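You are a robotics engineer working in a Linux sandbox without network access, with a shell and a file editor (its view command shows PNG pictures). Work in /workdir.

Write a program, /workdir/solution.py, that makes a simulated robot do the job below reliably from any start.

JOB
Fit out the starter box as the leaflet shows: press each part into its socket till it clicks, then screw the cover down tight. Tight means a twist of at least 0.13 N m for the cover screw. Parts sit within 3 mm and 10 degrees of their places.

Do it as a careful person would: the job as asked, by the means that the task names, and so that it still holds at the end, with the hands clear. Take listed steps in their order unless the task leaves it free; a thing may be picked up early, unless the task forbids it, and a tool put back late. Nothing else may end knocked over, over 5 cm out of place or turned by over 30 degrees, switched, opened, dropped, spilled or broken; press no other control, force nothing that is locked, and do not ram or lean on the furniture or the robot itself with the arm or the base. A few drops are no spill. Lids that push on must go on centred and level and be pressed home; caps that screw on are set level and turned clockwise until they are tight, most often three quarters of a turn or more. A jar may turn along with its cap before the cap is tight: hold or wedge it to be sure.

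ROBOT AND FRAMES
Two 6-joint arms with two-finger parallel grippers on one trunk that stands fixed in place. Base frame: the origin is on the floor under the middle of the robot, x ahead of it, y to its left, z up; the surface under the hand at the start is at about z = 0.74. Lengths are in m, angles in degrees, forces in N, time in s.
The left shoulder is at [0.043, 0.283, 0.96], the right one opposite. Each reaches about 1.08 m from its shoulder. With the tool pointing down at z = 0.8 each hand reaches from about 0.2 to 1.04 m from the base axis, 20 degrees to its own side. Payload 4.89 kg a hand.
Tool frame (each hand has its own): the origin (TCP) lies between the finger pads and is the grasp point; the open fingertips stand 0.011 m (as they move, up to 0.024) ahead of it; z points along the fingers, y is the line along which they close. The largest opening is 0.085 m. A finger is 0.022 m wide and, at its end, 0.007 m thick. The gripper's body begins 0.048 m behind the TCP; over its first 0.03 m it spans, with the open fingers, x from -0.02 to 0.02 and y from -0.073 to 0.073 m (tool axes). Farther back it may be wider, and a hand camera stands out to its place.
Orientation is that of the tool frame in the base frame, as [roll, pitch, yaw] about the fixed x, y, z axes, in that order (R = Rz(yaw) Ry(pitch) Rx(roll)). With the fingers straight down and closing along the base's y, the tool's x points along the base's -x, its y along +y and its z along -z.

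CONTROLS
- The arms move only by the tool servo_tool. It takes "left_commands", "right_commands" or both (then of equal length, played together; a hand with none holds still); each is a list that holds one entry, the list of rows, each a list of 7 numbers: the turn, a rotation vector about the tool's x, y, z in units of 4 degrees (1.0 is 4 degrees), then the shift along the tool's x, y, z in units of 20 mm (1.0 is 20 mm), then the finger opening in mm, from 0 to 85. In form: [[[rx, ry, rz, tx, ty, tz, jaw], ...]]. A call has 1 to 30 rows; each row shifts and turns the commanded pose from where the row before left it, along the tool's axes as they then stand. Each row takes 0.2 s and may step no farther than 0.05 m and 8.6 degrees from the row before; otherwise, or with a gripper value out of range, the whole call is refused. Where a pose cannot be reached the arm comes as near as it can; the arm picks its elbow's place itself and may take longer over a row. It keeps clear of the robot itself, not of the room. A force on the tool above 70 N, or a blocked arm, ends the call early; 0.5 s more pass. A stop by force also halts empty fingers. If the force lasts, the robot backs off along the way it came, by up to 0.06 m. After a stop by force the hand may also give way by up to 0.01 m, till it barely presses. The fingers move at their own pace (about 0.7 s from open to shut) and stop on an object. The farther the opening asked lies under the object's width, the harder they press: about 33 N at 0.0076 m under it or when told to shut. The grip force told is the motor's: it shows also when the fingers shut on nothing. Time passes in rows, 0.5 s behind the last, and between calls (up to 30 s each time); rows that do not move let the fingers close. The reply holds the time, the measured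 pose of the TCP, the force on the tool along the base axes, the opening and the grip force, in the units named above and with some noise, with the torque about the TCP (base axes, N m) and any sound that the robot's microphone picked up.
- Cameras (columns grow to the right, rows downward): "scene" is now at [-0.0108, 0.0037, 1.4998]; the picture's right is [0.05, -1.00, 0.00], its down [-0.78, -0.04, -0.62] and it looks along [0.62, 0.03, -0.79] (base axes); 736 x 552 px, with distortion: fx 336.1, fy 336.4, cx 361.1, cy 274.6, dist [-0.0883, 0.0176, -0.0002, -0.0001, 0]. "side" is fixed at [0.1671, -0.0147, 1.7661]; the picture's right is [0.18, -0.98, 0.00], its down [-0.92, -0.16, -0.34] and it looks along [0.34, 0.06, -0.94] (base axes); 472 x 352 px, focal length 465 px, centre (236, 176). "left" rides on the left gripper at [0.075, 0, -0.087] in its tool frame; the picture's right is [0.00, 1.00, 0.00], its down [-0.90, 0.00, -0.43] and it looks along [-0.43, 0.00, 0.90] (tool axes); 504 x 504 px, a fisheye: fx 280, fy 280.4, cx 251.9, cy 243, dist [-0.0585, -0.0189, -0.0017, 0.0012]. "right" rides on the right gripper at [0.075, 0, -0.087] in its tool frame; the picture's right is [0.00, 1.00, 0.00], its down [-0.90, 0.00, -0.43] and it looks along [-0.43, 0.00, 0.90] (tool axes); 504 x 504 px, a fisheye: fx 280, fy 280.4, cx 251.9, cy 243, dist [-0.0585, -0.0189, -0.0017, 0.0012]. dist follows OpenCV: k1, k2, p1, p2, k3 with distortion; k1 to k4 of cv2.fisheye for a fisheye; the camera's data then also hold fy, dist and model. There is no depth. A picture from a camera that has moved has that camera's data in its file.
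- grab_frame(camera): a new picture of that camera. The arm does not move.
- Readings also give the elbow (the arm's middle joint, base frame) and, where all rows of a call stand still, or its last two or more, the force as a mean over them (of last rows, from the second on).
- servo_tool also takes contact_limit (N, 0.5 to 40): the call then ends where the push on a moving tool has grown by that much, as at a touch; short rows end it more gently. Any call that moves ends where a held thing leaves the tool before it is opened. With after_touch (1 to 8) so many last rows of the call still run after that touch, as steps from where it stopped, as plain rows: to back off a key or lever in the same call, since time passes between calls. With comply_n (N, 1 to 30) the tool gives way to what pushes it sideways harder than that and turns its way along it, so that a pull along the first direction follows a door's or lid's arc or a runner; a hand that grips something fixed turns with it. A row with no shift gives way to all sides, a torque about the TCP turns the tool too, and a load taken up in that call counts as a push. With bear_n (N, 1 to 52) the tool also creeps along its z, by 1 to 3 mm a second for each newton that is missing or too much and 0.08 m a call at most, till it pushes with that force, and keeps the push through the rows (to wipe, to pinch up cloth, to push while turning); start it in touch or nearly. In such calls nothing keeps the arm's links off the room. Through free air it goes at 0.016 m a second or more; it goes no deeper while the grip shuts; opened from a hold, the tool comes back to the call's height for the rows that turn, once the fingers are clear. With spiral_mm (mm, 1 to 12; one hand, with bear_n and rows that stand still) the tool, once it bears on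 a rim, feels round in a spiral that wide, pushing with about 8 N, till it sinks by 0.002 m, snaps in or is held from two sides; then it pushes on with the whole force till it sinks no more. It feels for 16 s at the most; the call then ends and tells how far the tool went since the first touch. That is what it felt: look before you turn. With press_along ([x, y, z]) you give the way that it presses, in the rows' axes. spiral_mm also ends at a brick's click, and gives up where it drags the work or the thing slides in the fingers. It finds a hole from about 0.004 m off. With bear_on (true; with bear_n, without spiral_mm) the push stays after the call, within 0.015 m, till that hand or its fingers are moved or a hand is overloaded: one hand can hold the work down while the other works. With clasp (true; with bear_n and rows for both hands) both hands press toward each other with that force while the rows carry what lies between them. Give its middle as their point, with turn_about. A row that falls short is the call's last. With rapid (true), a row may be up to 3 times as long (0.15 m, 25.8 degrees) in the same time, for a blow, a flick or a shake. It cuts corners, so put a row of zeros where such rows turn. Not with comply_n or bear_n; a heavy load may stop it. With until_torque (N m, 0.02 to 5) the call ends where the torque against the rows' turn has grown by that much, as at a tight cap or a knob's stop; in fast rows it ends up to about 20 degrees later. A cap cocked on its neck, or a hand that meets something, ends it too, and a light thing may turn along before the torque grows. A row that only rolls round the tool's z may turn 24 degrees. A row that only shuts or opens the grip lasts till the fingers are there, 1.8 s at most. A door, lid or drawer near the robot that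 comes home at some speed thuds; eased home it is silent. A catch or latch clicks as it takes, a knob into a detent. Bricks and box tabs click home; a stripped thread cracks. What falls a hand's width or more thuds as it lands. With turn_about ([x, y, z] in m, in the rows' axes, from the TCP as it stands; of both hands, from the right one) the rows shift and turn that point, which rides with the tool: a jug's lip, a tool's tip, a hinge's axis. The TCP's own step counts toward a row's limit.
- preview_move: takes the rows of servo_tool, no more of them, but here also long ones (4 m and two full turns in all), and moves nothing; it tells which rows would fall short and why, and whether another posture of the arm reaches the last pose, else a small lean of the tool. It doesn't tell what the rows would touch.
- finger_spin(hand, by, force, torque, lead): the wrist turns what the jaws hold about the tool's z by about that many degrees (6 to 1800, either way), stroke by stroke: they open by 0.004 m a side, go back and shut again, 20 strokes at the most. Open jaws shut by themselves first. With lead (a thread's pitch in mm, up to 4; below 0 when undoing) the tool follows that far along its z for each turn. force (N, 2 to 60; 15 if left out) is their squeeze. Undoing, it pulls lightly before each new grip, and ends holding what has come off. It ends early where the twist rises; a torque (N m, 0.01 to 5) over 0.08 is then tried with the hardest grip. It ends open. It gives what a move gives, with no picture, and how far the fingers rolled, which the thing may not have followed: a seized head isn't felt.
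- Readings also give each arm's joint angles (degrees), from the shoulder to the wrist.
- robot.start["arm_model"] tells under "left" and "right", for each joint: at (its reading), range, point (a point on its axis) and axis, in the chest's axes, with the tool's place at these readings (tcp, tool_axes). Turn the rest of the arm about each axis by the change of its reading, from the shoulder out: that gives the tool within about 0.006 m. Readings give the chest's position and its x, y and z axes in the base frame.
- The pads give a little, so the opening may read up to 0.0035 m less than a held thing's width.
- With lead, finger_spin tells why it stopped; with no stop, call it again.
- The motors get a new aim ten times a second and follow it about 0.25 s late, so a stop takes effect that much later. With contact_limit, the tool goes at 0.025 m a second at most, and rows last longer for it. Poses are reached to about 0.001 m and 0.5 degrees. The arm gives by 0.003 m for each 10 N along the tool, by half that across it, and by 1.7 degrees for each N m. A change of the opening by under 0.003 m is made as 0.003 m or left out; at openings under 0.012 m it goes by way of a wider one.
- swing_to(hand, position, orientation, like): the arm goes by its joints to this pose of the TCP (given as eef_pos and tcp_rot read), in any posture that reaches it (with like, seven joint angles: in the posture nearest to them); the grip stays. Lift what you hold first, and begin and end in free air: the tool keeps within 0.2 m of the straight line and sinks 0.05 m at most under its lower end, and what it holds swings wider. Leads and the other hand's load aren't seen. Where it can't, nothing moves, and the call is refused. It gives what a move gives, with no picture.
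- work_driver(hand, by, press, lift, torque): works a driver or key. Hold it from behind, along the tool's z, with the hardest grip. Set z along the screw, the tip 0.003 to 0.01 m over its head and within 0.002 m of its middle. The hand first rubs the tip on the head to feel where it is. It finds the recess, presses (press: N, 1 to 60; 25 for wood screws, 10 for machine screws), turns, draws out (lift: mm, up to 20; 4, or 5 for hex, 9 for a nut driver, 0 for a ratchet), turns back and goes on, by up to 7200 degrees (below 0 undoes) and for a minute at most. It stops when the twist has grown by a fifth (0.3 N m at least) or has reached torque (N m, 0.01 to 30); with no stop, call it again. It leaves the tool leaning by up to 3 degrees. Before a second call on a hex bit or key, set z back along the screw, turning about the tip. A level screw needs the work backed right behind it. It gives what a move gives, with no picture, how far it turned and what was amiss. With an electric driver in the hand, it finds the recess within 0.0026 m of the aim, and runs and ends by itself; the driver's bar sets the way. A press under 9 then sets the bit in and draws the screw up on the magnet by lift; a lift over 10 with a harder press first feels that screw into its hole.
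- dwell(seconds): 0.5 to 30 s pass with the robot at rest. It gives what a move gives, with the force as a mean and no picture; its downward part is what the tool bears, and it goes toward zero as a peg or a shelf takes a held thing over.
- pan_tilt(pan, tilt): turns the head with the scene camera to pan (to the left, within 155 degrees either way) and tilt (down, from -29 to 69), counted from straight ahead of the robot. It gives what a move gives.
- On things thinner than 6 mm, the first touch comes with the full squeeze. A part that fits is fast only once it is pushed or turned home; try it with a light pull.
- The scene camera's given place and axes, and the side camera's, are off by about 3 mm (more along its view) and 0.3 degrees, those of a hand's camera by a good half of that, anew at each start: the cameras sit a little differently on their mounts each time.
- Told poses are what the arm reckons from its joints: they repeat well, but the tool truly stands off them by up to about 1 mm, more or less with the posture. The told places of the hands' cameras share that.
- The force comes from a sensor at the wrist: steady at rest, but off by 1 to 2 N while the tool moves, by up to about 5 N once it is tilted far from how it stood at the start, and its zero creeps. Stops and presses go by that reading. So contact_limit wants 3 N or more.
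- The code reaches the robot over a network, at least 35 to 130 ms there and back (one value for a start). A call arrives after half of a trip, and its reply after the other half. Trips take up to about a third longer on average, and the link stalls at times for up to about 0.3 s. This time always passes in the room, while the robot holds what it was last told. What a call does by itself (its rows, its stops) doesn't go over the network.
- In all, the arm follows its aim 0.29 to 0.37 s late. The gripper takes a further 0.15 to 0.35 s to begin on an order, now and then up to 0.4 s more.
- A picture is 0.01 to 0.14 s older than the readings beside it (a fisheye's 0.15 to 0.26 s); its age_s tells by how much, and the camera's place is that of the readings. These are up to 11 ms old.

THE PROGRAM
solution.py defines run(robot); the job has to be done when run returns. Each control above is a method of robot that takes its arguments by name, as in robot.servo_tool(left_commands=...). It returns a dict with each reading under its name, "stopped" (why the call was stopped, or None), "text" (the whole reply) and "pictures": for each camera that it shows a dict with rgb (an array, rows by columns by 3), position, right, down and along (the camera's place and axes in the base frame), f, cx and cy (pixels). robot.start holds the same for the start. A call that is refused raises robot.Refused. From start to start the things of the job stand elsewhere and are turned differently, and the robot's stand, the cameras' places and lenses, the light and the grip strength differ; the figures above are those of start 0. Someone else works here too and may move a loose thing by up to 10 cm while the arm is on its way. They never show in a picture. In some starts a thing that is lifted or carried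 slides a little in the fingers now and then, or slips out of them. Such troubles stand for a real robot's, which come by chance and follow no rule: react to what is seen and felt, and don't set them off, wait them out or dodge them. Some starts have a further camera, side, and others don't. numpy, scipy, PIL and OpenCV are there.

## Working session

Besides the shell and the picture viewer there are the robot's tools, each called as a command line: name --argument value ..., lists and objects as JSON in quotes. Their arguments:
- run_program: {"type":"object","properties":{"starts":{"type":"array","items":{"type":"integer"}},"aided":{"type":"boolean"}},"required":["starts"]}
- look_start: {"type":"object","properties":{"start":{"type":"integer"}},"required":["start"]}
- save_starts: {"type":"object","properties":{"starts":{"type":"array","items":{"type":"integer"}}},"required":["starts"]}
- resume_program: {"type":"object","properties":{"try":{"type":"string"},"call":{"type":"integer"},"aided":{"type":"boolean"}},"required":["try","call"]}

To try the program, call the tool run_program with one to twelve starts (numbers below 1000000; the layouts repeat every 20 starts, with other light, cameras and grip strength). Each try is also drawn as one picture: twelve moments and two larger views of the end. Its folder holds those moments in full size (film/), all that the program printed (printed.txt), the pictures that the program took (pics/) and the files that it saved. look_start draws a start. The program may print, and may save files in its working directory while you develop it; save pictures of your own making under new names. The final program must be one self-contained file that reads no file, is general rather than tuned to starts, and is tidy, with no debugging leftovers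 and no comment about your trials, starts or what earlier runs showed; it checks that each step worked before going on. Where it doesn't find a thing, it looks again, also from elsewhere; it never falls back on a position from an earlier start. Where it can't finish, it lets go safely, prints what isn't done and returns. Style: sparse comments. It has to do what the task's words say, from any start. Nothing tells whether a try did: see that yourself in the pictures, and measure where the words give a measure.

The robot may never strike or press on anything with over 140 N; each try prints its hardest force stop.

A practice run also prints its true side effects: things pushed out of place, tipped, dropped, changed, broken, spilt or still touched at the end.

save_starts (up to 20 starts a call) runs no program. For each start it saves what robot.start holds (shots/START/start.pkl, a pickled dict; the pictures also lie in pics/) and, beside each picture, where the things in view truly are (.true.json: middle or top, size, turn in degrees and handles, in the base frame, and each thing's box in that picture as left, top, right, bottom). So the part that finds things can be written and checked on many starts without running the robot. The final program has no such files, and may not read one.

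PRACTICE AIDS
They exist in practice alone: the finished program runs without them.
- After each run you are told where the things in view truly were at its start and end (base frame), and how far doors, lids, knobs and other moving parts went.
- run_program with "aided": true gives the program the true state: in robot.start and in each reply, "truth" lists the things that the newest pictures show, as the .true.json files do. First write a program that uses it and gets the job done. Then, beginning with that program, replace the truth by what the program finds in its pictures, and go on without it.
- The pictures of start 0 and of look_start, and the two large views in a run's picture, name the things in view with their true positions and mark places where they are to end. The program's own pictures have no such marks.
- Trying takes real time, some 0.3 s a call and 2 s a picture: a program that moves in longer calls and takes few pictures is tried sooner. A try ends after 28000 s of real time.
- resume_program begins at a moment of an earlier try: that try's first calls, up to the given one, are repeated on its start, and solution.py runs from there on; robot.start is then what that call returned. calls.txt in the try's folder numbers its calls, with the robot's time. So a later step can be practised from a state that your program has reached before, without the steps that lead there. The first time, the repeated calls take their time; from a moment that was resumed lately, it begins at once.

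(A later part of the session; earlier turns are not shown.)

```bash
cd /workdir && sed -n 1,420p solution.py
```

```text
"""Fit out the starter box: press the parts into their sockets, put the cover on, screw it down.

Lengths are in mm and poses are 4 x 4 matrices in the robot's base frame.
"""
from collections import namedtuple
from functools import cache

import cv2
import numpy as np
from scipy.linalg import block_diag, inv
from scipy.ndimage import gaussian_filter
from scipy.spatial.transform import Rotation

X, Y, Z = np.eye(3)
RNG = np.random.default_rng(1)


# ---------------------------------------------------------------- geometry

def unit(v):
    return v / (np.linalg.norm(v, axis=-1, keepdims=True) + 1e-12)


def turn(vector):
    """Rotation matrices for rotation vectors in degrees."""
    vector = np.asarray(vector, float)
    return Rotation.from_rotvec(vector.reshape(-1, 3), degrees=True).as_matrix().reshape(vector.shape + (3,))


def angle(a, b):
    return np.degrees(np.arccos(np.clip(((a[..., :3, :3] * b[..., :3, :3]).sum((-1, -2)) - 1) / 2, -1, 1)))


def pose(p=(0, 0, 0), R=np.eye(3)):
    p, R = np.asarray(p, float), np.asarray(R, float)
    T = np.zeros(np.broadcast_shapes(p.shape[:-1], R.shape[:-2]) + (4, 4))
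    T[..., :3, :3], T[..., :3, 3], T[..., 3, 3] = R, p, 1
    return T


def spin(vector):
    return pose(R=turn(vector))


def raised(T, height):
    return pose(height * Z) @ T


def nudged(T, step):
    """Shift by step[:3] and turn about the pose's own origin by step[3:], both in base axes."""
    return pose(T[..., :3, 3] + step[..., :3], turn(step[..., 3:]) @ T[..., :3, :3])


def place(T, points):
    return np.asarray(points, float) @ np.swapaxes(T[..., :3, :3], -1, -2) + T[..., None, :3, 3]


def grid(*axes):
    return np.stack(np.meshgrid(*axes, indexing='ij'), -1).reshape(-1, len(axes)).astype(float)


def mids(length, step):
    n = max(1, int(round(length / step)))
    return (np.arange(n) + 0.5) / n


class Solid:
    """A convex body spanned by stacked rings of corners."""

    def __init__(self, rings, colour):
        self.rings, self.colour = np.array(rings, float), colour
        self.corners = self.rings.reshape(-1, 3)
        r, after = self.rings, np.roll(self.rings, -1, 1)
        side = unit(np.cross(after[1:] - r[:-1], r[1:] - after[:-1]))
        cap = unit(np.cross(r[0, 1] - r[0, 0], r[0, 2] - r[0, 1]))
        self.normals = np.vstack([side.reshape(-1, 3), -cap, cap])
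        self.offsets = (self.corners @ self.normals.T).max(0)
        self.low, self.high = self.corners.min(0), self.corners.max(0)
        bands = np.concatenate([[side[0] * 0 - cap], side, [side[0] * 0 + cap]])
        self.edges = np.concatenate([np.stack(e, -2).reshape(-1, 4, 3) for e in (
            (r, after, bands[:-1], bands[1:]), (r[:-1], r[1:], side, np.roll(side, 1, 1)))])
        self.quads = list(np.stack([r[:-1], after[:-1], after[1:], r[1:]], -2).reshape(-1, 4, 3))
        for ring in (r[0, ::-1], r[-1]):
            fan = [np.array([ring.mean(0), a, b, ring.mean(0)]) for a, b in zip(ring, np.roll(ring, -1, 0))]
            self.quads += [ring] if len(ring) == 4 else fan

    def at(self, T):
        return Solid(place(T, self.rings), self.colour)

    def gap(self, points):
        return (points @ self.normals.T - self.offsets).max(-1)

    def hides(self, points, eye, grow):
        a, b = points @ self.normals.T - self.offsets - grow, self.normals @ eye - self.offsets - grow
        t = a / (a - b + 1e-12)
        return ~((a > 0) & (b > 0)).any(1) & (np.where(a > 0, t, 0).max(1) < np.where(b > 0, t, 1).min(1))

    def skin(self, step):
        """Points all over the surface, and their outward normals scaled by area."""
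        points, normals = [], []
        for a, b, c, d in self.quads:
            u, v = grid(mids(np.linalg.norm(b - a), step), mids(np.linalg.norm(c - b), step)).T[..., None]
            points.append(a + u * (b - a) + v * (d - a) + u * v * (a - b + c - d))
            normals.append(np.cross(b - a + v * (a - b + c - d), d - a + u * (a - b + c - d)) / len(u))
        return np.vstack(points), np.vstack(normals)

    def wire(self, step):
        """Points along the edges, each with its stretch of the edge and the normals of its two faces."""
        rows = []
        for a, b, n, m in self.edges:
            us = mids(np.linalg.norm(b - a), step)
            rows += [(a + u * (b - a), (b - a) / len(us), n, m) for u in us]
        return np.array(rows)


def slab(levels, colour=None, at=(0, 0)):
    """Rectangular solid from (z, length along x, length along y) levels."""
    signs = np.array([[1, -1], [1, 1], [-1, 1], [-1, -1]]) / 2
    return Solid([np.c_[signs * (sx, sy) + at, [z] * 4] for z, sx, sy in levels], colour)


def box(sx, sy, z0, z1, colour=None, at=(0, 0)):
    return slab([(z0, sx, sy), (z1, sx, sy)], colour, at)


def cushion(sx, sy, sz, r, colour):
    """Box about the origin with its edges rounded to radius r."""
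    a = np.radians(grid(np.arange(0, 360, 90), [0, 45, 90]).sum(1))
    corners = np.repeat([[1, 1], [-1, 1], [-1, -1], [1, -1]], 3, 0) * (sx / 2 - r, sy / 2 - r)
    outward = np.c_[np.cos(a), np.sin(a)]
    return Solid([np.c_[corners + r * np.cos(b) * outward, [np.sign(b) * (sz / 2 - r) + r * np.sin(b)] * 12]
                  for b in np.radians([-80, -45, -0.01, 0.01, 45, 80])], colour)


def lathe(levels, colour=None, at=(0, 0), n=24):
    """Round solid from (z, radius) levels."""
    a = np.arange(n) * 2 * np.pi / n
    return Solid([np.c_[r * np.cos(a) + at[0], r * np.sin(a) + at[1], [z] * n] for z, r in levels], colour)


def rod(r, z0, z1, colour=None, at=(0, 0), n=24):
    return lathe([(z0, r), (z1, r)], colour, at, n)


class Thing:
    """Solids that move together. Those with a colour are the ones looked for in pictures."""

    def __init__(self, name, solids, T=None):
        self.name, self.solids, self.T = name, solids, T
        self.marks = [s for s in solids if s.colour]
        self.corners = np.vstack([s.corners for s in solids])
        self.low, self.high = self.corners.min(0), self.corners.max(0)
        self.size = np.linalg.norm(self.corners, axis=1).max()

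    @cache
    def shell(self):
        return np.vstack([s.skin(max(3, self.size / 15))[0] for s in self.solids] + [s.corners for s in self.solids])

    @cache
    def wire(self, step):
        return np.concatenate([s.wire(step) for s in self.marks])

    @cache
    def patches(self):
        """Each colour with the points and normals of the outer surface that has it."""
        parts = {}
        for solid in (s for s in self.marks if s.colour != 'clear'):
            points, normals = solid.skin(max(4.5, np.linalg.norm(solid.high - solid.low) / 16))
            free = np.all([s.gap(points + 0.03 * unit(normals)) > 0 for s in self.solids], 0)
            parts.setdefault(solid.colour, []).append(np.c_[points, normals][free])
        return [(colour, *np.hsplit(np.vstack(rows), 2)) for colour, rows in parts.items()]


def inside(columns, low, high):
    x, y, z = columns
    return np.flatnonzero((z < high[2]) & (z > low[2]) & (x > low[0]) & (x < high[0]) & (y > low[1]) & (y < high[1]))


def gap(things, points, most=10):
    """How far each point is from the nearest thing (negative inside), up to most."""
    flat = np.ascontiguousarray(points.reshape(-1, 3).T)
    out = np.full(flat.shape[1], float(most))
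    low, high = flat.min(1, initial=1e9) - most, flat.max(1, initial=-1e9) + most
    for thing in things:
        R, p = thing.T[:3, :3], thing.T[:3, 3]
        if (p + thing.size > low).all() and (p - thing.size < high).all():
            local = R.T @ flat - (R.T @ p)[:, None]
            near = inside(local, thing.low - most, thing.high + most)
            local = local[:, near]
            for s in thing.solids if len(near) else ():
                k = inside(local, s.low - most, s.high + most)
                if len(k):
                    out[near[k]] = np.minimum(out[near[k]], (s.normals @ local[:, k] - s.offsets[:, None]).max(0))
    return out.reshape(points.shape[:-1])


def hidden(things, points, eye, grow=0.0):
    out = np.zeros(len(points), bool)
    for thing in things if len(points) else ():
        R, p = thing.T[:3, :3], thing.T[:3, 3]
        local, e = (points - p) @ R, (eye - p) @ R
        ray = e - local
        length = (ray * ray).sum(1)
        for s in thing.solids:
            to = (s.low + s.high) / 2 - local
            miss = to - ray * np.clip((to * ray).sum(1) / length, 0, 1)[:, None]
            near = np.flatnonzero(~out & ((miss * miss).sum(1) < (np.linalg.norm(s.high - s.low) / 2 + 2) ** 2))
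            if len(near):
                out[near] = s.hides(local[near], e, grow)
    return out


# ---------------------------------------------------------------- the kit
# The base's and the board's origin is the middle of the base, on the board's top.

TABLE, FLOOR, POST = -17, 12, 72
CLIPS = [(-44.6, 58.2), (-15.2, 58.2)]
CRADLES = [(25, -262), (25, -316)]
HOLDERS = [(-47, 147), (-47, -155)]
HOLES = [(0, 98), (0, -98)]


def socket(sx, sy, rim, colour, at):
    return [box(sx + 6.6, sy + 6.6, FLOOR, rim, colour, at), box(sx + 0.6, sy + 0.6, rim, rim + 0.05, 'pcb', at)]


def ring(r, colour, at):
    return [rod(r + 3.7, FLOOR, 22, colour, at, 32), rod(r + 0.4, 22, 22.05, 'pcb', at, 32)]


def base_solids():
    solids = [box(124, 214, 0, FLOOR, 'pcb'), box(138, 228, 0, FLOOR - 1)]
    for side in (-1, 1):
        solids += [box(3, 220, FLOOR, 22, 'white', (63.5 * side, 0)),
                   box(130, 3, FLOOR, 22, 'white', (0, 108.5 * side))]
        for x, y in CLIPS:
            solids += [box(21, 9, FLOOR, 26, at=(x, y + 19.5 * side)), box(12, 3, FLOOR, 24, at=(x, y + 27.3 * side))]
    for at in HOLES:
        solids += [rod(6.3, FLOOR, 56, None, at, 12), rod(6.3, 56, POST, 'brass', at)]
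    for y, colour in ((10, 'red'), (-18, 'yellow'), (-46, 'green')):
        solids += socket(20, 14, 20, colour, (-34, y))
    solids += socket(30, 16, 21, 'grey', (-33, -77)) + socket(36, 18, 21, 'grey', (30, -74))
    solids += [box(38.3, 28.6, FLOOR, 21, 'grey', (28, -38))]
    return solids + ring(17, 'white', (30, 64)) + ring(20, 'grey', (30, 10))


def board_solids():
    board, frame = box(240, 700, TABLE, 0, 'wood', (25, 0)), box(144, 234, 0, 6)
    table = box(900, 1500, TABLE - 30, TABLE, at=(50, 0))
    walls = [box(900, 50, TABLE, 900, at=(50, -725)), box(50, 1500, TABLE, 900, at=(465, 0))]
    holders = [rod(7.5, 0, 15, None, at, 12) for at in HOLDERS]
    cradles = [box(6, 20, 0, 9, at=(x + dx, y)) for dx in (-17, 17) for x, y in CRADLES]
    return [board, table, frame, *walls, *holders, *cradles]


def leaflet_solids():
    """The leaning sheet with its prop, and the strip of table that shows at its foot."""
    levels = [[(back, -210, z), (back, 210, z), (front, 210, z), (front, -210, z)]
              for z, front, back in ((0, -95, 96), (265, 50, 53))]
    return [Solid(levels, 'white'), box(30, 420, -1, 0, 'table', (-110, 0))]


def plug(sx, sy, height, colour):
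    return [slab([(-height / 2, sx - 1.6, sy - 1.6), (0.8 - height / 2, sx, sy), (height / 2, sx, sy)], colour)]


def badge(x, sx, sy, z, beside, contrast):
    """Points on the mark at a part's top end, points beside it, and the least contrast between them."""
    mark = grid(x + np.linspace(-sx, sx, 7) / 2, np.linspace(-sy, sy, 3) / 2, [z])
    return mark, (mark + np.c_[beside, [0] * len(beside)][:, None]).reshape(-1, 3) if beside else None, contrast


HALF_TURN = spin([0 * Z, 180 * Z])
FULL_TURN = spin(np.arange(0, 360, 15)[:, None] * Z)
FLIPS = spin([0 * X, 180 * X])


class Part(Thing):
    """A loose thing, drawn upright about the middle of its first solid, by which it is gripped.

    The body is what its pose is fitted by, the trim tells its ends and sides apart. seat is its place in the base's
    frame, twins are the turns that leave it alike, lean is how far the tool may lean when putting it there, and
    stand is where the board keeps it, if it has a place of its own.
    """

    def __init__(self, name, body, seat, twins, trim=(), mark=None, lean=2, stand=None):
        super().__init__(name, [*body, *trim])
        self.body, self.trim = Thing(name, body), Thing(name, trim) if trim else None
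        self.seat, self.twins, self.mark, self.lean, self.stand = seat, twins, mark, lean, stand
        self.grips = [*body, *(s for s in trim if s.colour == body[0].colour)]
        self.half, self.round = body[0].high, len(body[0].rings[0]) > 12
        self.propped = self.body.low[2] - self.low[2]
        self.seated = self.pressed = False
        self.gripped = self.mishaps = self.sweeps = 0
        self.last, self.decoys = None, []


def fuses():
    body = [rod(7, -13, 13, 'cream'), rod(7, 13, 25.5, 'brass'), rod(7, -25.5, -13, 'brass')]
    twins = (FULL_TURN[:, None] @ FLIPS).reshape(-1, 4, 4)
    return [Part('fuse', body, pose((*at, 23), turn(90 * X)), twins, lean=17) for at in CLIPS]


def plugs():
    def part(name, body, x, y, twins, trim=(), mark=None):
        return Part(name, body, pose((x, y, FLOOR + body[0].high[2])), twins, trim, mark)

    def jumper(colour, y, contrast):
        return part(colour + ' jumper', plug(20, 14, 24, colour), -34, y, HALF_TURN,
                    mark=badge(0, 10, 1.5, 12, [(0, 4.3), (0, -4.3)], contrast))

    keyed = HALF_TURN[:1]
    switch = lathe([(-14, 19.2), (-13.2, 19.9), (2, 19.9), (10, 18.4), (14, 14.5)], 'white', n=48)
    nipple = rod(2.5, 20, 32, 'brass', n=8).at(pose((0, 0, -4), turn(-90 * Y)))
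    can = lathe([(-26, 16.2), (-25.2, 17), (24.6, 17), (26, 15.6)], 'black', n=24)
    ends = rod(15, -26.05, 26.05, n=12)  # one end is pale, so neither is matched as black
    return [jumper('green', -46, 0.2), jumper('yellow', -18, 0.1), jumper('red', 10, 0.2),
            part('breaker', plug(30, 16, 30, 'grey'), -33, -77, HALF_TURN, [rod(4, 17, 23, 'red', n=12)]),
            part('air switch', [switch], 30, 10, keyed, [nipple],
                 badge(0, 3, 3, 14, [(0, 9), (0, -9), (9, 0), (-9, 0)], 0.4)),
            part('capacitor', [can, ends], 30, 64, FULL_TURN, mark=badge(0, 16, 16, 26, [], 0.8)),
            part('relay', plug(28, 22, 36, 'orange'), 29.7, -38, keyed, [box(3.5, 4, -18, 18, 'orange', (-15.75, 0))],
                 badge(-8.5, 3, 8, 18, [(8.5, 0), (15, 0)], 0.3)),
            part('surge module', plug(36, 18, 42, 'blue'), 30, -74, HALF_TURN,
                 mark=badge(0, 6, 7, 21, [(12, 0), (-12, 0)], 0.3))]


def cover():
    handle = cushion(70, 18, 20, 2.5, 'zinc')
    hood = [box(220, 130, -62, -10, 'clear'), box(227, 137, -72, -62, 'clear')]
    return Part('cover', [handle], pose((0, 0, 86), turn(90 * Z)), HALF_TURN, hood, stand=(25, 245, 0))


def screws():
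    knob, shaft = rod(10.7, -6, 6, 'black'), rod(2.3, -21, -6, 'white', n=8)
    return [Part('screw', [knob], pose((*hole, 90)), FULL_TURN, [shaft], stand=(*holder, 2))
            for hole, holder in zip(HOLES, HOLDERS)]


# ---------------------------------------------------------------- pictures

# name: (colour in full light, deepest shade, gloss)
PAINTS = {
    'wood': ((240, 195, 128), 0.3, 10), 'table': ((132, 161, 126), 0.15, 6), 'pcb': ((56, 103, 65), 0.3, 21),
    'red': ((248, 64, 54), 0.22, 32), 'yellow': ((280, 222, 35), 0.2, 45), 'green': ((86, 181, 88), 0.2, 26),
    'orange': ((272, 144, 36), 0.22, 24), 'blue': ((64, 110, 190), 0.22, 22), 'brass': ((228, 172, 60), 0.3, 24),
    'cream': ((284, 260, 209), 0.6, 12), 'white': ((275, 259, 235), 0.35, 18), 'grey': ((118, 116, 112), 0.3, 18),
    'black': ((73, 70, 64), 0.3, 18), 'zinc': ((230, 228, 220), 0.4, 10)}
GROUNDS = {'wood': (200, 165, 110), 'table': (118, 146, 118)}


def paint_tables():
    """For each paint, how well each of 64 x 64 x 64 colours speaks for it."""
    density, n = {}, 200000
    for name, (colour, deepest, gloss) in PAINTS.items():
        shade = RNG.uniform(deepest, 1, (n, 1))
        bounce = np.exp((1 - shade) * RNG.random((n, 2)) @ [[0.17, 0, -0.28], [-0.14, 0, -0.1]])
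        rgb = (shade * colour * bounce + RNG.exponential(gloss, (n, 1)) * (1, 0.96, 0.88)) * RNG.normal(1, 0.02, (n, 3))
        counts = np.bincount(np.clip(rgb / 5, 0, 63).astype(int) @ (4096, 64, 1), minlength=64 ** 3)
        density[name] = gaussian_filter(counts.reshape(64, 64, 64) / n, 0.5).ravel()
    rival = {name: d * (1.5 if name in GROUNDS else 0.15) for name, d in density.items()}
    total = sum(rival.values()) + 1e-6
    return {name: np.float32(d / (d + total - rival[name])) for name, d in density.items()}


PAINT_TABLES = paint_tables()


class Camera:
    """What is learnt about a camera: its colour gains and how it really sits on its mount."""

    def __init__(self):
        self.gain, self.mount = np.ones(3, np.float32), np.eye(4)


class Shot:
    def __init__(self, picture, camera, fingers=None):
        """fingers: whether the hand's fingers are wide open, to mask them; None for no mask."""
        u, _, vt = np.linalg.svd(np.array([picture['right'], picture['down'], picture['along']], float).T)
        self.told, self.camera = pose(np.array(picture['position']) * 1000, u @ vt), camera
        self.focal = np.array([picture['f'], picture.get('fy', picture['f'])], np.float32)
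        self.centre = np.array([picture['cx'], picture['cy']], np.float32)
        self.dist, self.fisheye = [float(k) for k in picture.get('dist', [0] * 4)], picture.get('model') == 'fisheye'
        self.rgb = cv2.GaussianBlur(picture['rgb'].astype(np.float32), (0, 0), 0.6)
        self.clear = np.zeros(self.rgb.shape[:2], np.float32)
        self.clear[2:-2, 2:-2] = 1
        if fingers is not None:
            v, u = np.indices(self.clear.shape)
            x, y = abs(u - self.centre[0]) / self.focal[0], (v - self.centre[1]) / self.focal[1]
            between = (x < 0.3) & (y + 0.9 * x < 0.74) & (y < 0.55) & fingers
            self.clear *= (np.hypot(x, y) < 0.92) & ((y < 0.12) | between)
        self.maps = {}

    @property
    def T(self):
        return self.told @ self.camera.mount

    @property
    def eye(self):
        return self.T[:3, 3]

    def project(self, points):
        T, k = self.T.astype(points.dtype), self.dist
        q = (points - T[:3, 3]) @ T[:3, :3]
        r = np.sqrt(q[..., 0] ** 2 + q[..., 1] ** 2) + 1e-6
        a = np.minimum(np.arctan2(r, q[..., 2]), 1.2) if self.fisheye else np.minimum(r / np.maximum(q[..., 2], 1), 2)
        a2 = a * a
        a = a * (1 + a2 * (k[0] + a2 * (k[1] + (a2 * (k[2] + a2 * k[3]) if self.fisheye else 0))))
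        return q[..., :2] * (a / r)[..., None] * self.focal + self.centre

    def colours(self, uv):
        return lookup(self.rgb, uv) * self.camera.gain

    def paint(self, name, blur=0):
        """How likely each pixel shows that paint; 0 where the hand or the lens's rim is."""
        if len(self.maps) > 10:
            self.maps.clear()
        if (name, blur) not in self.maps:
            if blur:
                image = cv2.GaussianBlur(self.paint(name), (0, 0), blur)
```

run_program --starts '[200,201,202,203,204]'

```text
start 200: the program ran to its end; ended at 2951 s after 997 calls; force stops 0; side effects: none; picture: runs/043_start200/film.png
truly, at the start (base frame, m): starter cover middle [0.575, 0.332, 0.798], turned 4.0 degrees; start capacitor middle [0.633, -0.34, 0.757], turned 133.0 degrees; air switch middle [0.735, -0.24, 0.758], turned 168.0 degrees; start relay middle [0.677, -0.068, 0.768], turned 10.0 degrees; surge module middle [0.678, 0.003, 0.766], turned -91.0 degrees; overload breaker middle [0.708, -0.314, 0.748], turned 43.0 degrees; red jumper middle [0.514, -0.236, 0.764], turned 153.0 degrees; yellow jumper middle [0.411, -0.202, 0.747], turned -102.0 degrees; green jumper middle [0.458, -0.206, 0.764], turned 127.0 degrees; cartridge fuse middle [0.57, -0.217, 0.768], turned 0.0 degrees; cartridge fuse middle [0.57, -0.271, 0.768], turned 0.0 degrees; cover screw middle [0.498, 0.192, 0.772], turned -90.0 degrees; cover screw middle [0.498, -0.11, 0.772], turned -90.0 degrees; shop towel middle [0.646, -0.482, 0.756], its own corners [[0.672, -0.504, 0.741], [0.706, -0.415, 0.772], [0.666, -0.375, 0.741], [0.547, -0.589, 0.741]], 27% lying open; crumpled work shirt middle [0.629, 0.532, 0.786], its own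 corners (two of the hem, then the upper outer ends) [[0.586, 0.434, 0.742], [0.604, 0.465, 0.741], [0.668, 0.435, 0.771], [0.654, 0.436, 0.744]], the middle of its top edge [0.65, 0.59, 0.819], 13% lying open; starter base middle [0.545, 0.045, 0.793], turned -90.0 degrees
truly, at the end (base frame, m): starter cover middle [0.545, 0.046, 0.812], turned 90.0 degrees; start capacitor middle [0.575, 0.11, 0.795], turned 34.0 degrees; air switch middle [0.569, 0.056, 0.783], turned -90.0 degrees; start relay middle [0.573, 0.008, 0.787], turned -90.0 degrees; surge module middle [0.575, -0.028, 0.79], turned 89.0 degrees; overload breaker middle [0.512, -0.031, 0.788], turned 91.0 degrees; red jumper middle [0.511, 0.056, 0.781], turned 90.0 degrees; yellow jumper middle [0.511, 0.028, 0.781], turned -90.0 degrees; green jumper middle [0.511, 0.0, 0.781], turned -90.0 degrees; cartridge fuse middle [0.501, 0.104, 0.78], turned 90.0 degrees; cartridge fuse middle [0.53, 0.104, 0.78], turned -89.0 degrees; cover screw middle [0.545, 0.144, 0.834], turned 67.0 degrees; cover screw middle [0.545, -0.052, 0.834], turned -149.0 degrees; crumpled work shirt middle [0.629, 0.532, 0.786], its own corners (two of the hem, then the upper outer ends) [[0.586, 0.434, 0.742], [0.604, 0.465, 0.741], [0.668, 0.435, 0.771], [0.654, 0.436, 0.744]], the middle of its top edge [0.65, 0.59, 0.819], 13% lying open; shop towel middle [0.646, -0.482, 0.756], its own corners [[0.672, -0.504, 0.741], [0.706, -0.415, 0.772], [0.666, -0.375, 0.741], [0.547, -0.589, 0.741]], 27% lying open
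relay: it slipped out of the fingers
surge module: it slipped out of the fingers
surge module: stopped in row 3 (right hand): the held thing left the tool; the commanded pose is now the measured one
screw: it has shifted in the fingers
All parts are in and the cover is screwed down.

start 201: the program ran to its end; ended at 2145 s after 732 calls; force stops 0; side effects: none; picture: runs/043_start201/film.png
truly, at the start (base frame, m): starter cover middle [0.57, 0.29, 0.798], turned 0.0 degrees; start capacitor middle [0.652, -0.206, 0.774], turned 87.0 degrees; air switch middle [0.646, -0.341, 0.755], turned 68.0 degrees; start relay middle [0.704, -0.262, 0.761], turned 0.0 degrees; surge module middle [0.665, -0.051, 0.766], turned 18.0 degrees; overload breaker middle [0.578, -0.342, 0.748], turned 166.0 degrees; red jumper middle [0.454, -0.156, 0.764], turned -156.0 degrees; yellow jumper middle [0.424, -0.113, 0.747], turned -137.0 degrees; green jumper middle [0.396, -0.206, 0.75], turned 17.0 degrees; cartridge fuse middle [0.57, -0.217, 0.768], turned 0.0 degrees; cartridge fuse middle [0.57, -0.271, 0.768], turned 0.0 degrees; cover screw middle [0.498, 0.192, 0.772], turned -90.0 degrees; cover screw middle [0.498, -0.11, 0.772], turned -90.0 degrees; shop towel middle [0.646, -0.482, 0.756], its own corners [[0.672, -0.504, 0.741], [0.706, -0.415, 0.772], [0.666, -0.375, 0.741], [0.547, -0.589, 0.741]], 27% lying open; starter base middle [0.545, 0.045, 0.793], turned -90.0 degrees; starter kit board middle [0.57, 0.045, 0.755], turned -90.0 degrees
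truly, at the end (base frame, m): starter cover middle [0.543, 0.044, 0.812], turned -90.0 degrees; start capacitor middle [0.573, 0.107, 0.796], turned 0.0 degrees; air switch middle [0.567, 0.054, 0.783], turned -91.0 degrees; start relay middle [0.572, 0.006, 0.787], turned -90.0 degrees; surge module middle [0.574, -0.03, 0.79], turned -89.0 degrees; overload breaker middle [0.511, -0.033, 0.788], turned 90.0 degrees; red jumper middle [0.509, 0.054, 0.781], turned -90.0 degrees; yellow jumper middle [0.509, 0.026, 0.781], turned 90.0 degrees; green jumper middle [0.509, -0.002, 0.781], turned -90.0 degrees; cartridge fuse middle [0.499, 0.102, 0.78], turned 90.0 degrees; cartridge fuse middle [0.528, 0.102, 0.78], turned -90.0 degrees; cover screw middle [0.543, 0.142, 0.834], turned 148.0 degrees; cover screw middle [0.544, -0.054, 0.834], turned -99.0 degrees; crumpled work shirt middle [0.629, 0.532, 0.786], its own corners (two of the hem, then the upper outer ends) [[0.586, 0.434, 0.742], [0.604, 0.465, 0.741], [0.668, 0.435, 0.771], [0.654, 0.436, 0.744]], the middle of its top edge [0.65, 0.59, 0.819], 13% lying open; shop towel middle [0.646, -0.482, 0.756], its own corners [[0.672, -0.504, 0.741], [0.706, -0.415, 0.772], [0.666, -0.375, 0.741], [0.547, -0.589, 0.741]], 27% lying open
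All parts are in and the cover is screwed down.

start 202: the program ran to its end; ended at 2388 s after 814 calls; force stops 0; side effects: none; picture: runs/043_start202/film.png
truly, at the start (base frame, m): starter cover middle [0.62, 0.24, 0.798], turned 0.0 degrees; start capacitor middle [0.606, -0.378, 0.757], turned 180.0 degrees; air switch middle [0.695, -0.211, 0.771], turned -127.0 degrees; start relay middle [0.727, -0.394, 0.751], turned 135.0 degrees; surge module middle [0.68, -0.309, 0.766], turned 121.0 degrees; overload breaker middle [0.778, -0.239, 0.748], turned 84.0 degrees; red jumper middle [0.455, -0.353, 0.747], turned 156.0 degrees; yellow jumper middle [0.543, -0.323, 0.764], turned -123.0 degrees; green jumper middle [0.587, -0.223, 0.764], turned -44.0 degrees; cartridge fuse middle [0.62, -0.267, 0.768], turned 0.0 degrees; cartridge fuse middle [0.62, -0.321, 0.768], turned 0.0 degrees; cover screw middle [0.548, 0.142, 0.772], turned -90.0 degrees; cover screw middle [0.548, -0.16, 0.772], turned -90.0 degrees; starter base middle [0.595, -0.005, 0.793], turned -90.0 degrees; starter kit board middle [0.62, -0.005, 0.755], turned -90.0 degrees; starter box leaflet middle [0.895, 0.044, 0.873], turned -90.0 degrees
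truly, at the end (base frame, m): starter cover middle [0.594, -0.004, 0.812], turned -90.0 degrees; start capacitor middle [0.625, 0.059, 0.795], turned 67.0 degrees; air switch middle [0.619, 0.005, 0.785], turned -89.0 degrees; start relay middle [0.623, -0.043, 0.787], turned -90.0 degrees; surge module middle [0.625, -0.079, 0.79], turned -90.0 degrees; overload breaker middle [0.562, -0.082, 0.788], turned 90.0 degrees; red jumper middle [0.561, 0.005, 0.781], turned 90.0 degrees; yellow jumper middle [0.561, -0.023, 0.781], turned -90.0 degrees; green jumper middle [0.561, -0.051, 0.781], turned 90.0 degrees; cartridge fuse middle [0.551, 0.053, 0.78], turned 90.0 degrees; cartridge fuse middle [0.58, 0.053, 0.78], turned -90.0 degrees; cover screw middle [0.595, 0.093, 0.834], turned 150.0 degrees; cover screw middle [0.595, -0.103, 0.834], turned -3.0 degrees; crumpled work shirt middle [0.679, 0.482, 0.786], its own corners (two of the hem, then the upper outer ends) [[0.636, 0.383, 0.742], [0.655, 0.415, 0.741], [0.719, 0.385, 0.771], [0.705, 0.386, 0.744]], the middle of its top edge [0.7, 0.54, 0.819], 13% lying open
relay: it slipped out of the fingers
surge module: it slipped out of the fingers
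surge module: it slipped out of the fingers
surge module: it slipped out of the fingers
All parts are in and the cover is screwed down.

start 203: the program ran to its end; ended at 2036 s after 698 calls; force stops 0; side effects: none; picture: runs/043_start203/film.png
truly, at the start (base frame, m): starter cover middle [0.57, 0.39, 0.798], turned 0.0 degrees; start capacitor middle [0.68, -0.223, 0.757], turned -78.0 degrees; air switch middle [0.656, -0.038, 0.771], turned -34.0 degrees; start relay middle [0.554, -0.254, 0.751], turned 55.0 degrees; surge module middle [0.68, 0.1, 0.766], turned -26.0 degrees; overload breaker middle [0.681, -0.107, 0.765], turned 5.0 degrees; red jumper middle [0.538, -0.022, 0.764], turned 15.0 degrees; yellow jumper middle [0.433, -0.115, 0.747], turned -160.0 degrees; green jumper middle [0.429, -0.214, 0.752], turned -172.0 degrees; cartridge fuse middle [0.57, -0.117, 0.768], turned 0.0 degrees; cartridge fuse middle [0.57, -0.171, 0.768], turned 0.0 degrees; cover screw middle [0.498, 0.292, 0.772], turned -90.0 degrees; cover screw middle [0.498, -0.01, 0.772], turned -90.0 degrees; starter base middle [0.545, 0.145, 0.793], turned -90.0 degrees; starter kit board middle [0.57, 0.145, 0.755], turned -90.0 degrees; shop towel middle [0.646, -0.383, 0.756], its own corners [[0.672, -0.404, 0.741], [0.706, -0.316, 0.772], [0.666, -0.275, 0.741], [0.547, -0.489, 0.741]], 27% lying open
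truly, at the end (base frame, m): starter cover middle [0.545, 0.145, 0.812], turned -90.0 degrees; start capacitor middle [0.575, 0.209, 0.795], turned -111.0 degrees; air switch middle [0.569, 0.155, 0.784], turned -90.0 degrees; start relay middle [0.573, 0.107, 0.787], turned -90.0 degrees; surge module middle [0.575, 0.071, 0.79], turned -90.0 degrees; overload breaker middle [0.512, 0.068, 0.788], turned -90.0 degrees; red jumper middle [0.511, 0.155, 0.781], turned 90.0 degrees; yellow jumper middle [0.511, 0.127, 0.781], turned 90.0 degrees; green jumper middle [0.511, 0.099, 0.781], turned -90.0 degrees; cartridge fuse middle [0.501, 0.203, 0.78], turned -90.0 degrees; cartridge fuse middle [0.53, 0.203, 0.78], turned -90.0 degrees; cover screw middle [0.545, 0.243, 0.834], turned 29.0 degrees; cover screw middle [0.545, 0.047, 0.834], turned 133.0 degrees; shop towel middle [0.646, -0.383, 0.756], its own corners [[0.672, -0.404, 0.741], [0.706, -0.316, 0.772], [0.666, -0.275, 0.741], [0.547, -0.489, 0.741]], 27% lying open; crumpled work shirt middle [0.629, 0.632, 0.786], its own corners (two of the hem, then the upper outer ends) [[0.586, 0.533, 0.742], [0.605, 0.565, 0.741], [0.669, 0.535, 0.771], [0.655, 0.536, 0.744]], the middle of its top edge [0.65, 0.69, 0.819], 13% lying open
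surge module: it has been moved
All parts are in and the cover is screwed down.

start 204: the program ran to its end; ended at 2391 s after 797 calls; force stops 0; side effects: none; picture: runs/043_start204/film.png
truly, at the start (base frame, m): starter cover middle [0.67, 0.34, 0.798], turned 0.0 degrees; start capacitor middle [0.77, 0.116, 0.774], turned -163.0 degrees; air switch middle [0.683, -0.102, 0.771], turned -167.0 degrees; start relay middle [0.803, -0.269, 0.751], turned -45.0 degrees; surge module middle [0.753, -0.268, 0.758], turned -90.0 degrees; overload breaker middle [0.748, -0.007, 0.765], turned 172.0 degrees; red jumper middle [0.51, -0.094, 0.747], turned -130.0 degrees; yellow jumper middle [0.557, -0.157, 0.764], turned 127.0 degrees; green jumper middle [0.51, -0.04, 0.747], turned 38.0 degrees; cartridge fuse middle [0.67, -0.167, 0.768], turned 0.0 degrees; cartridge fuse middle [0.67, -0.221, 0.768], turned 0.0 degrees; cover screw middle [0.598, 0.242, 0.772], turned -90.0 degrees; cover screw middle [0.598, -0.06, 0.772], turned -90.0 degrees; starter base middle [0.645, 0.095, 0.793], turned -90.0 degrees; starter kit board middle [0.67, 0.095, 0.755], turned -90.0 degrees
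truly, at the end (base frame, m): starter cover middle [0.645, 0.095, 0.812], turned 90.0 degrees; start capacitor middle [0.675, 0.159, 0.795], turned 112.0 degrees; air switch middle [0.669, 0.105, 0.785], turned -89.0 degrees; start relay middle [0.674, 0.057, 0.787], turned -90.0 degrees; surge module middle [0.675, 0.021, 0.79], turned 90.0 degrees; overload breaker middle [0.612, 0.018, 0.788], turned -90.0 degrees; red jumper middle [0.611, 0.105, 0.781], turned 90.0 degrees; yellow jumper middle [0.611, 0.077, 0.781], turned 90.0 degrees; green jumper middle [0.611, 0.049, 0.781], turned -90.0 degrees; cartridge fuse middle [0.601, 0.153, 0.78], turned -90.0 degrees; cartridge fuse middle [0.63, 0.153, 0.78], turned 90.0 degrees; cover screw middle [0.645, 0.193, 0.834], turned 167.0 degrees; cover screw middle [0.645, -0.003, 0.834], turned -74.0 degrees
All parts are in and the cover is screwed down.
```

View /workdir/runs/043_start202/film.png

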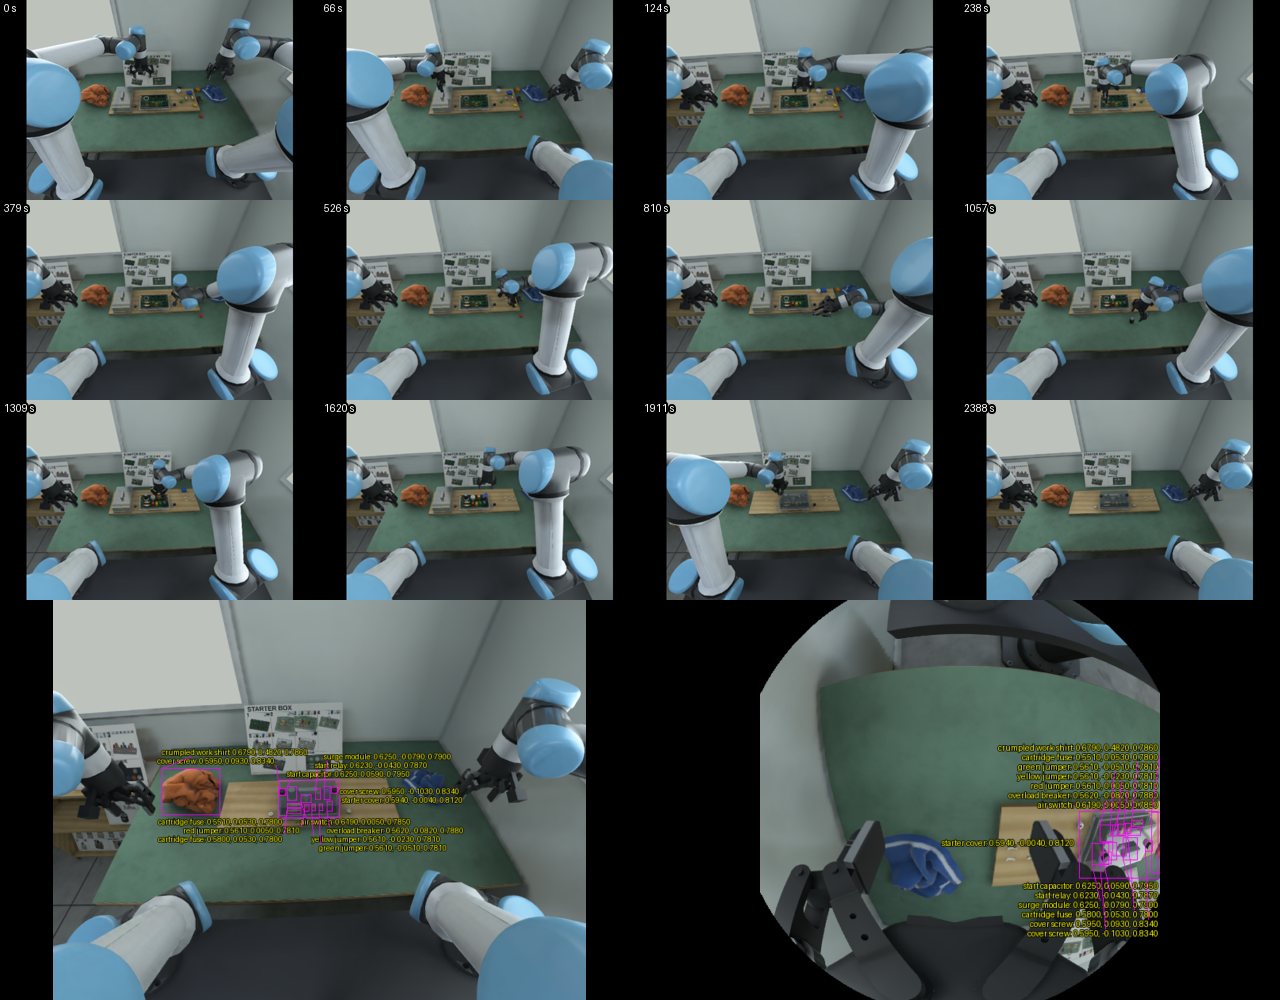

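```bash
cd /workdir && ls runs/043_start202 && tail -30 runs/043_start202/calls.txt && cat tmp/ends.py
```

```text
calls.txt
film
film.png
pics
printed.txt
solution.py
785 2165.7 s servo_tool
786 2172.4 s servo_tool
787 2175.9 s servo_tool
788 2176.0 s grab_frame
789 2178.1 s servo_tool
790 2179.4 s servo_tool
791 2180.7 s servo_tool
792 2182.0 s servo_tool
793 2183.3 s servo_tool
794 2185.6 s servo_tool
795 2190.2 s servo_tool
796 2253.5 s finger_spin
797 2315.0 s finger_spin
798 2348.4 s finger_spin
799 2350.2 s servo_tool
800 2351.8 s servo_tool
801 2354.5 s servo_tool
802 2355.8 s servo_tool
803 2357.1 s servo_tool
804 2358.8 s servo_tool
805 2364.3 s servo_tool
806 2364.4 s grab_frame
807 2369.1 s servo_tool
808 2369.2 s grab_frame
809 2373.9 s servo_tool
810 2374.0 s grab_frame
811 2378.7 s servo_tool
812 2378.8 s grab_frame
813 2386.6 s servo_tool
814 2387.5 s servo_tool
import glob, cv2, numpy as np, os
rows=[]
for d in sorted(glob.glob('runs/03[67]_start*')):
    ps=sorted(glob.glob(d+'/pics/*.png'), key=lambda p:int(os.path.basename(p).split('_')[0]))
    im=cv2.imread(ps[-2]); im=cv2.resize(im[20:330,60:444],None,fx=1,fy=1)
    cv2.putText(im,d.split('start')[1],(5,22),0,0.8,(0,255,255),2); rows.append(im)
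rows+= [rows[0]*0]*(12-len(rows))
cv2.imwrite('tmp/a.png',np.vstack([np.hstack(rows[i:i+4]) for i in range(0,12,4)]))
```

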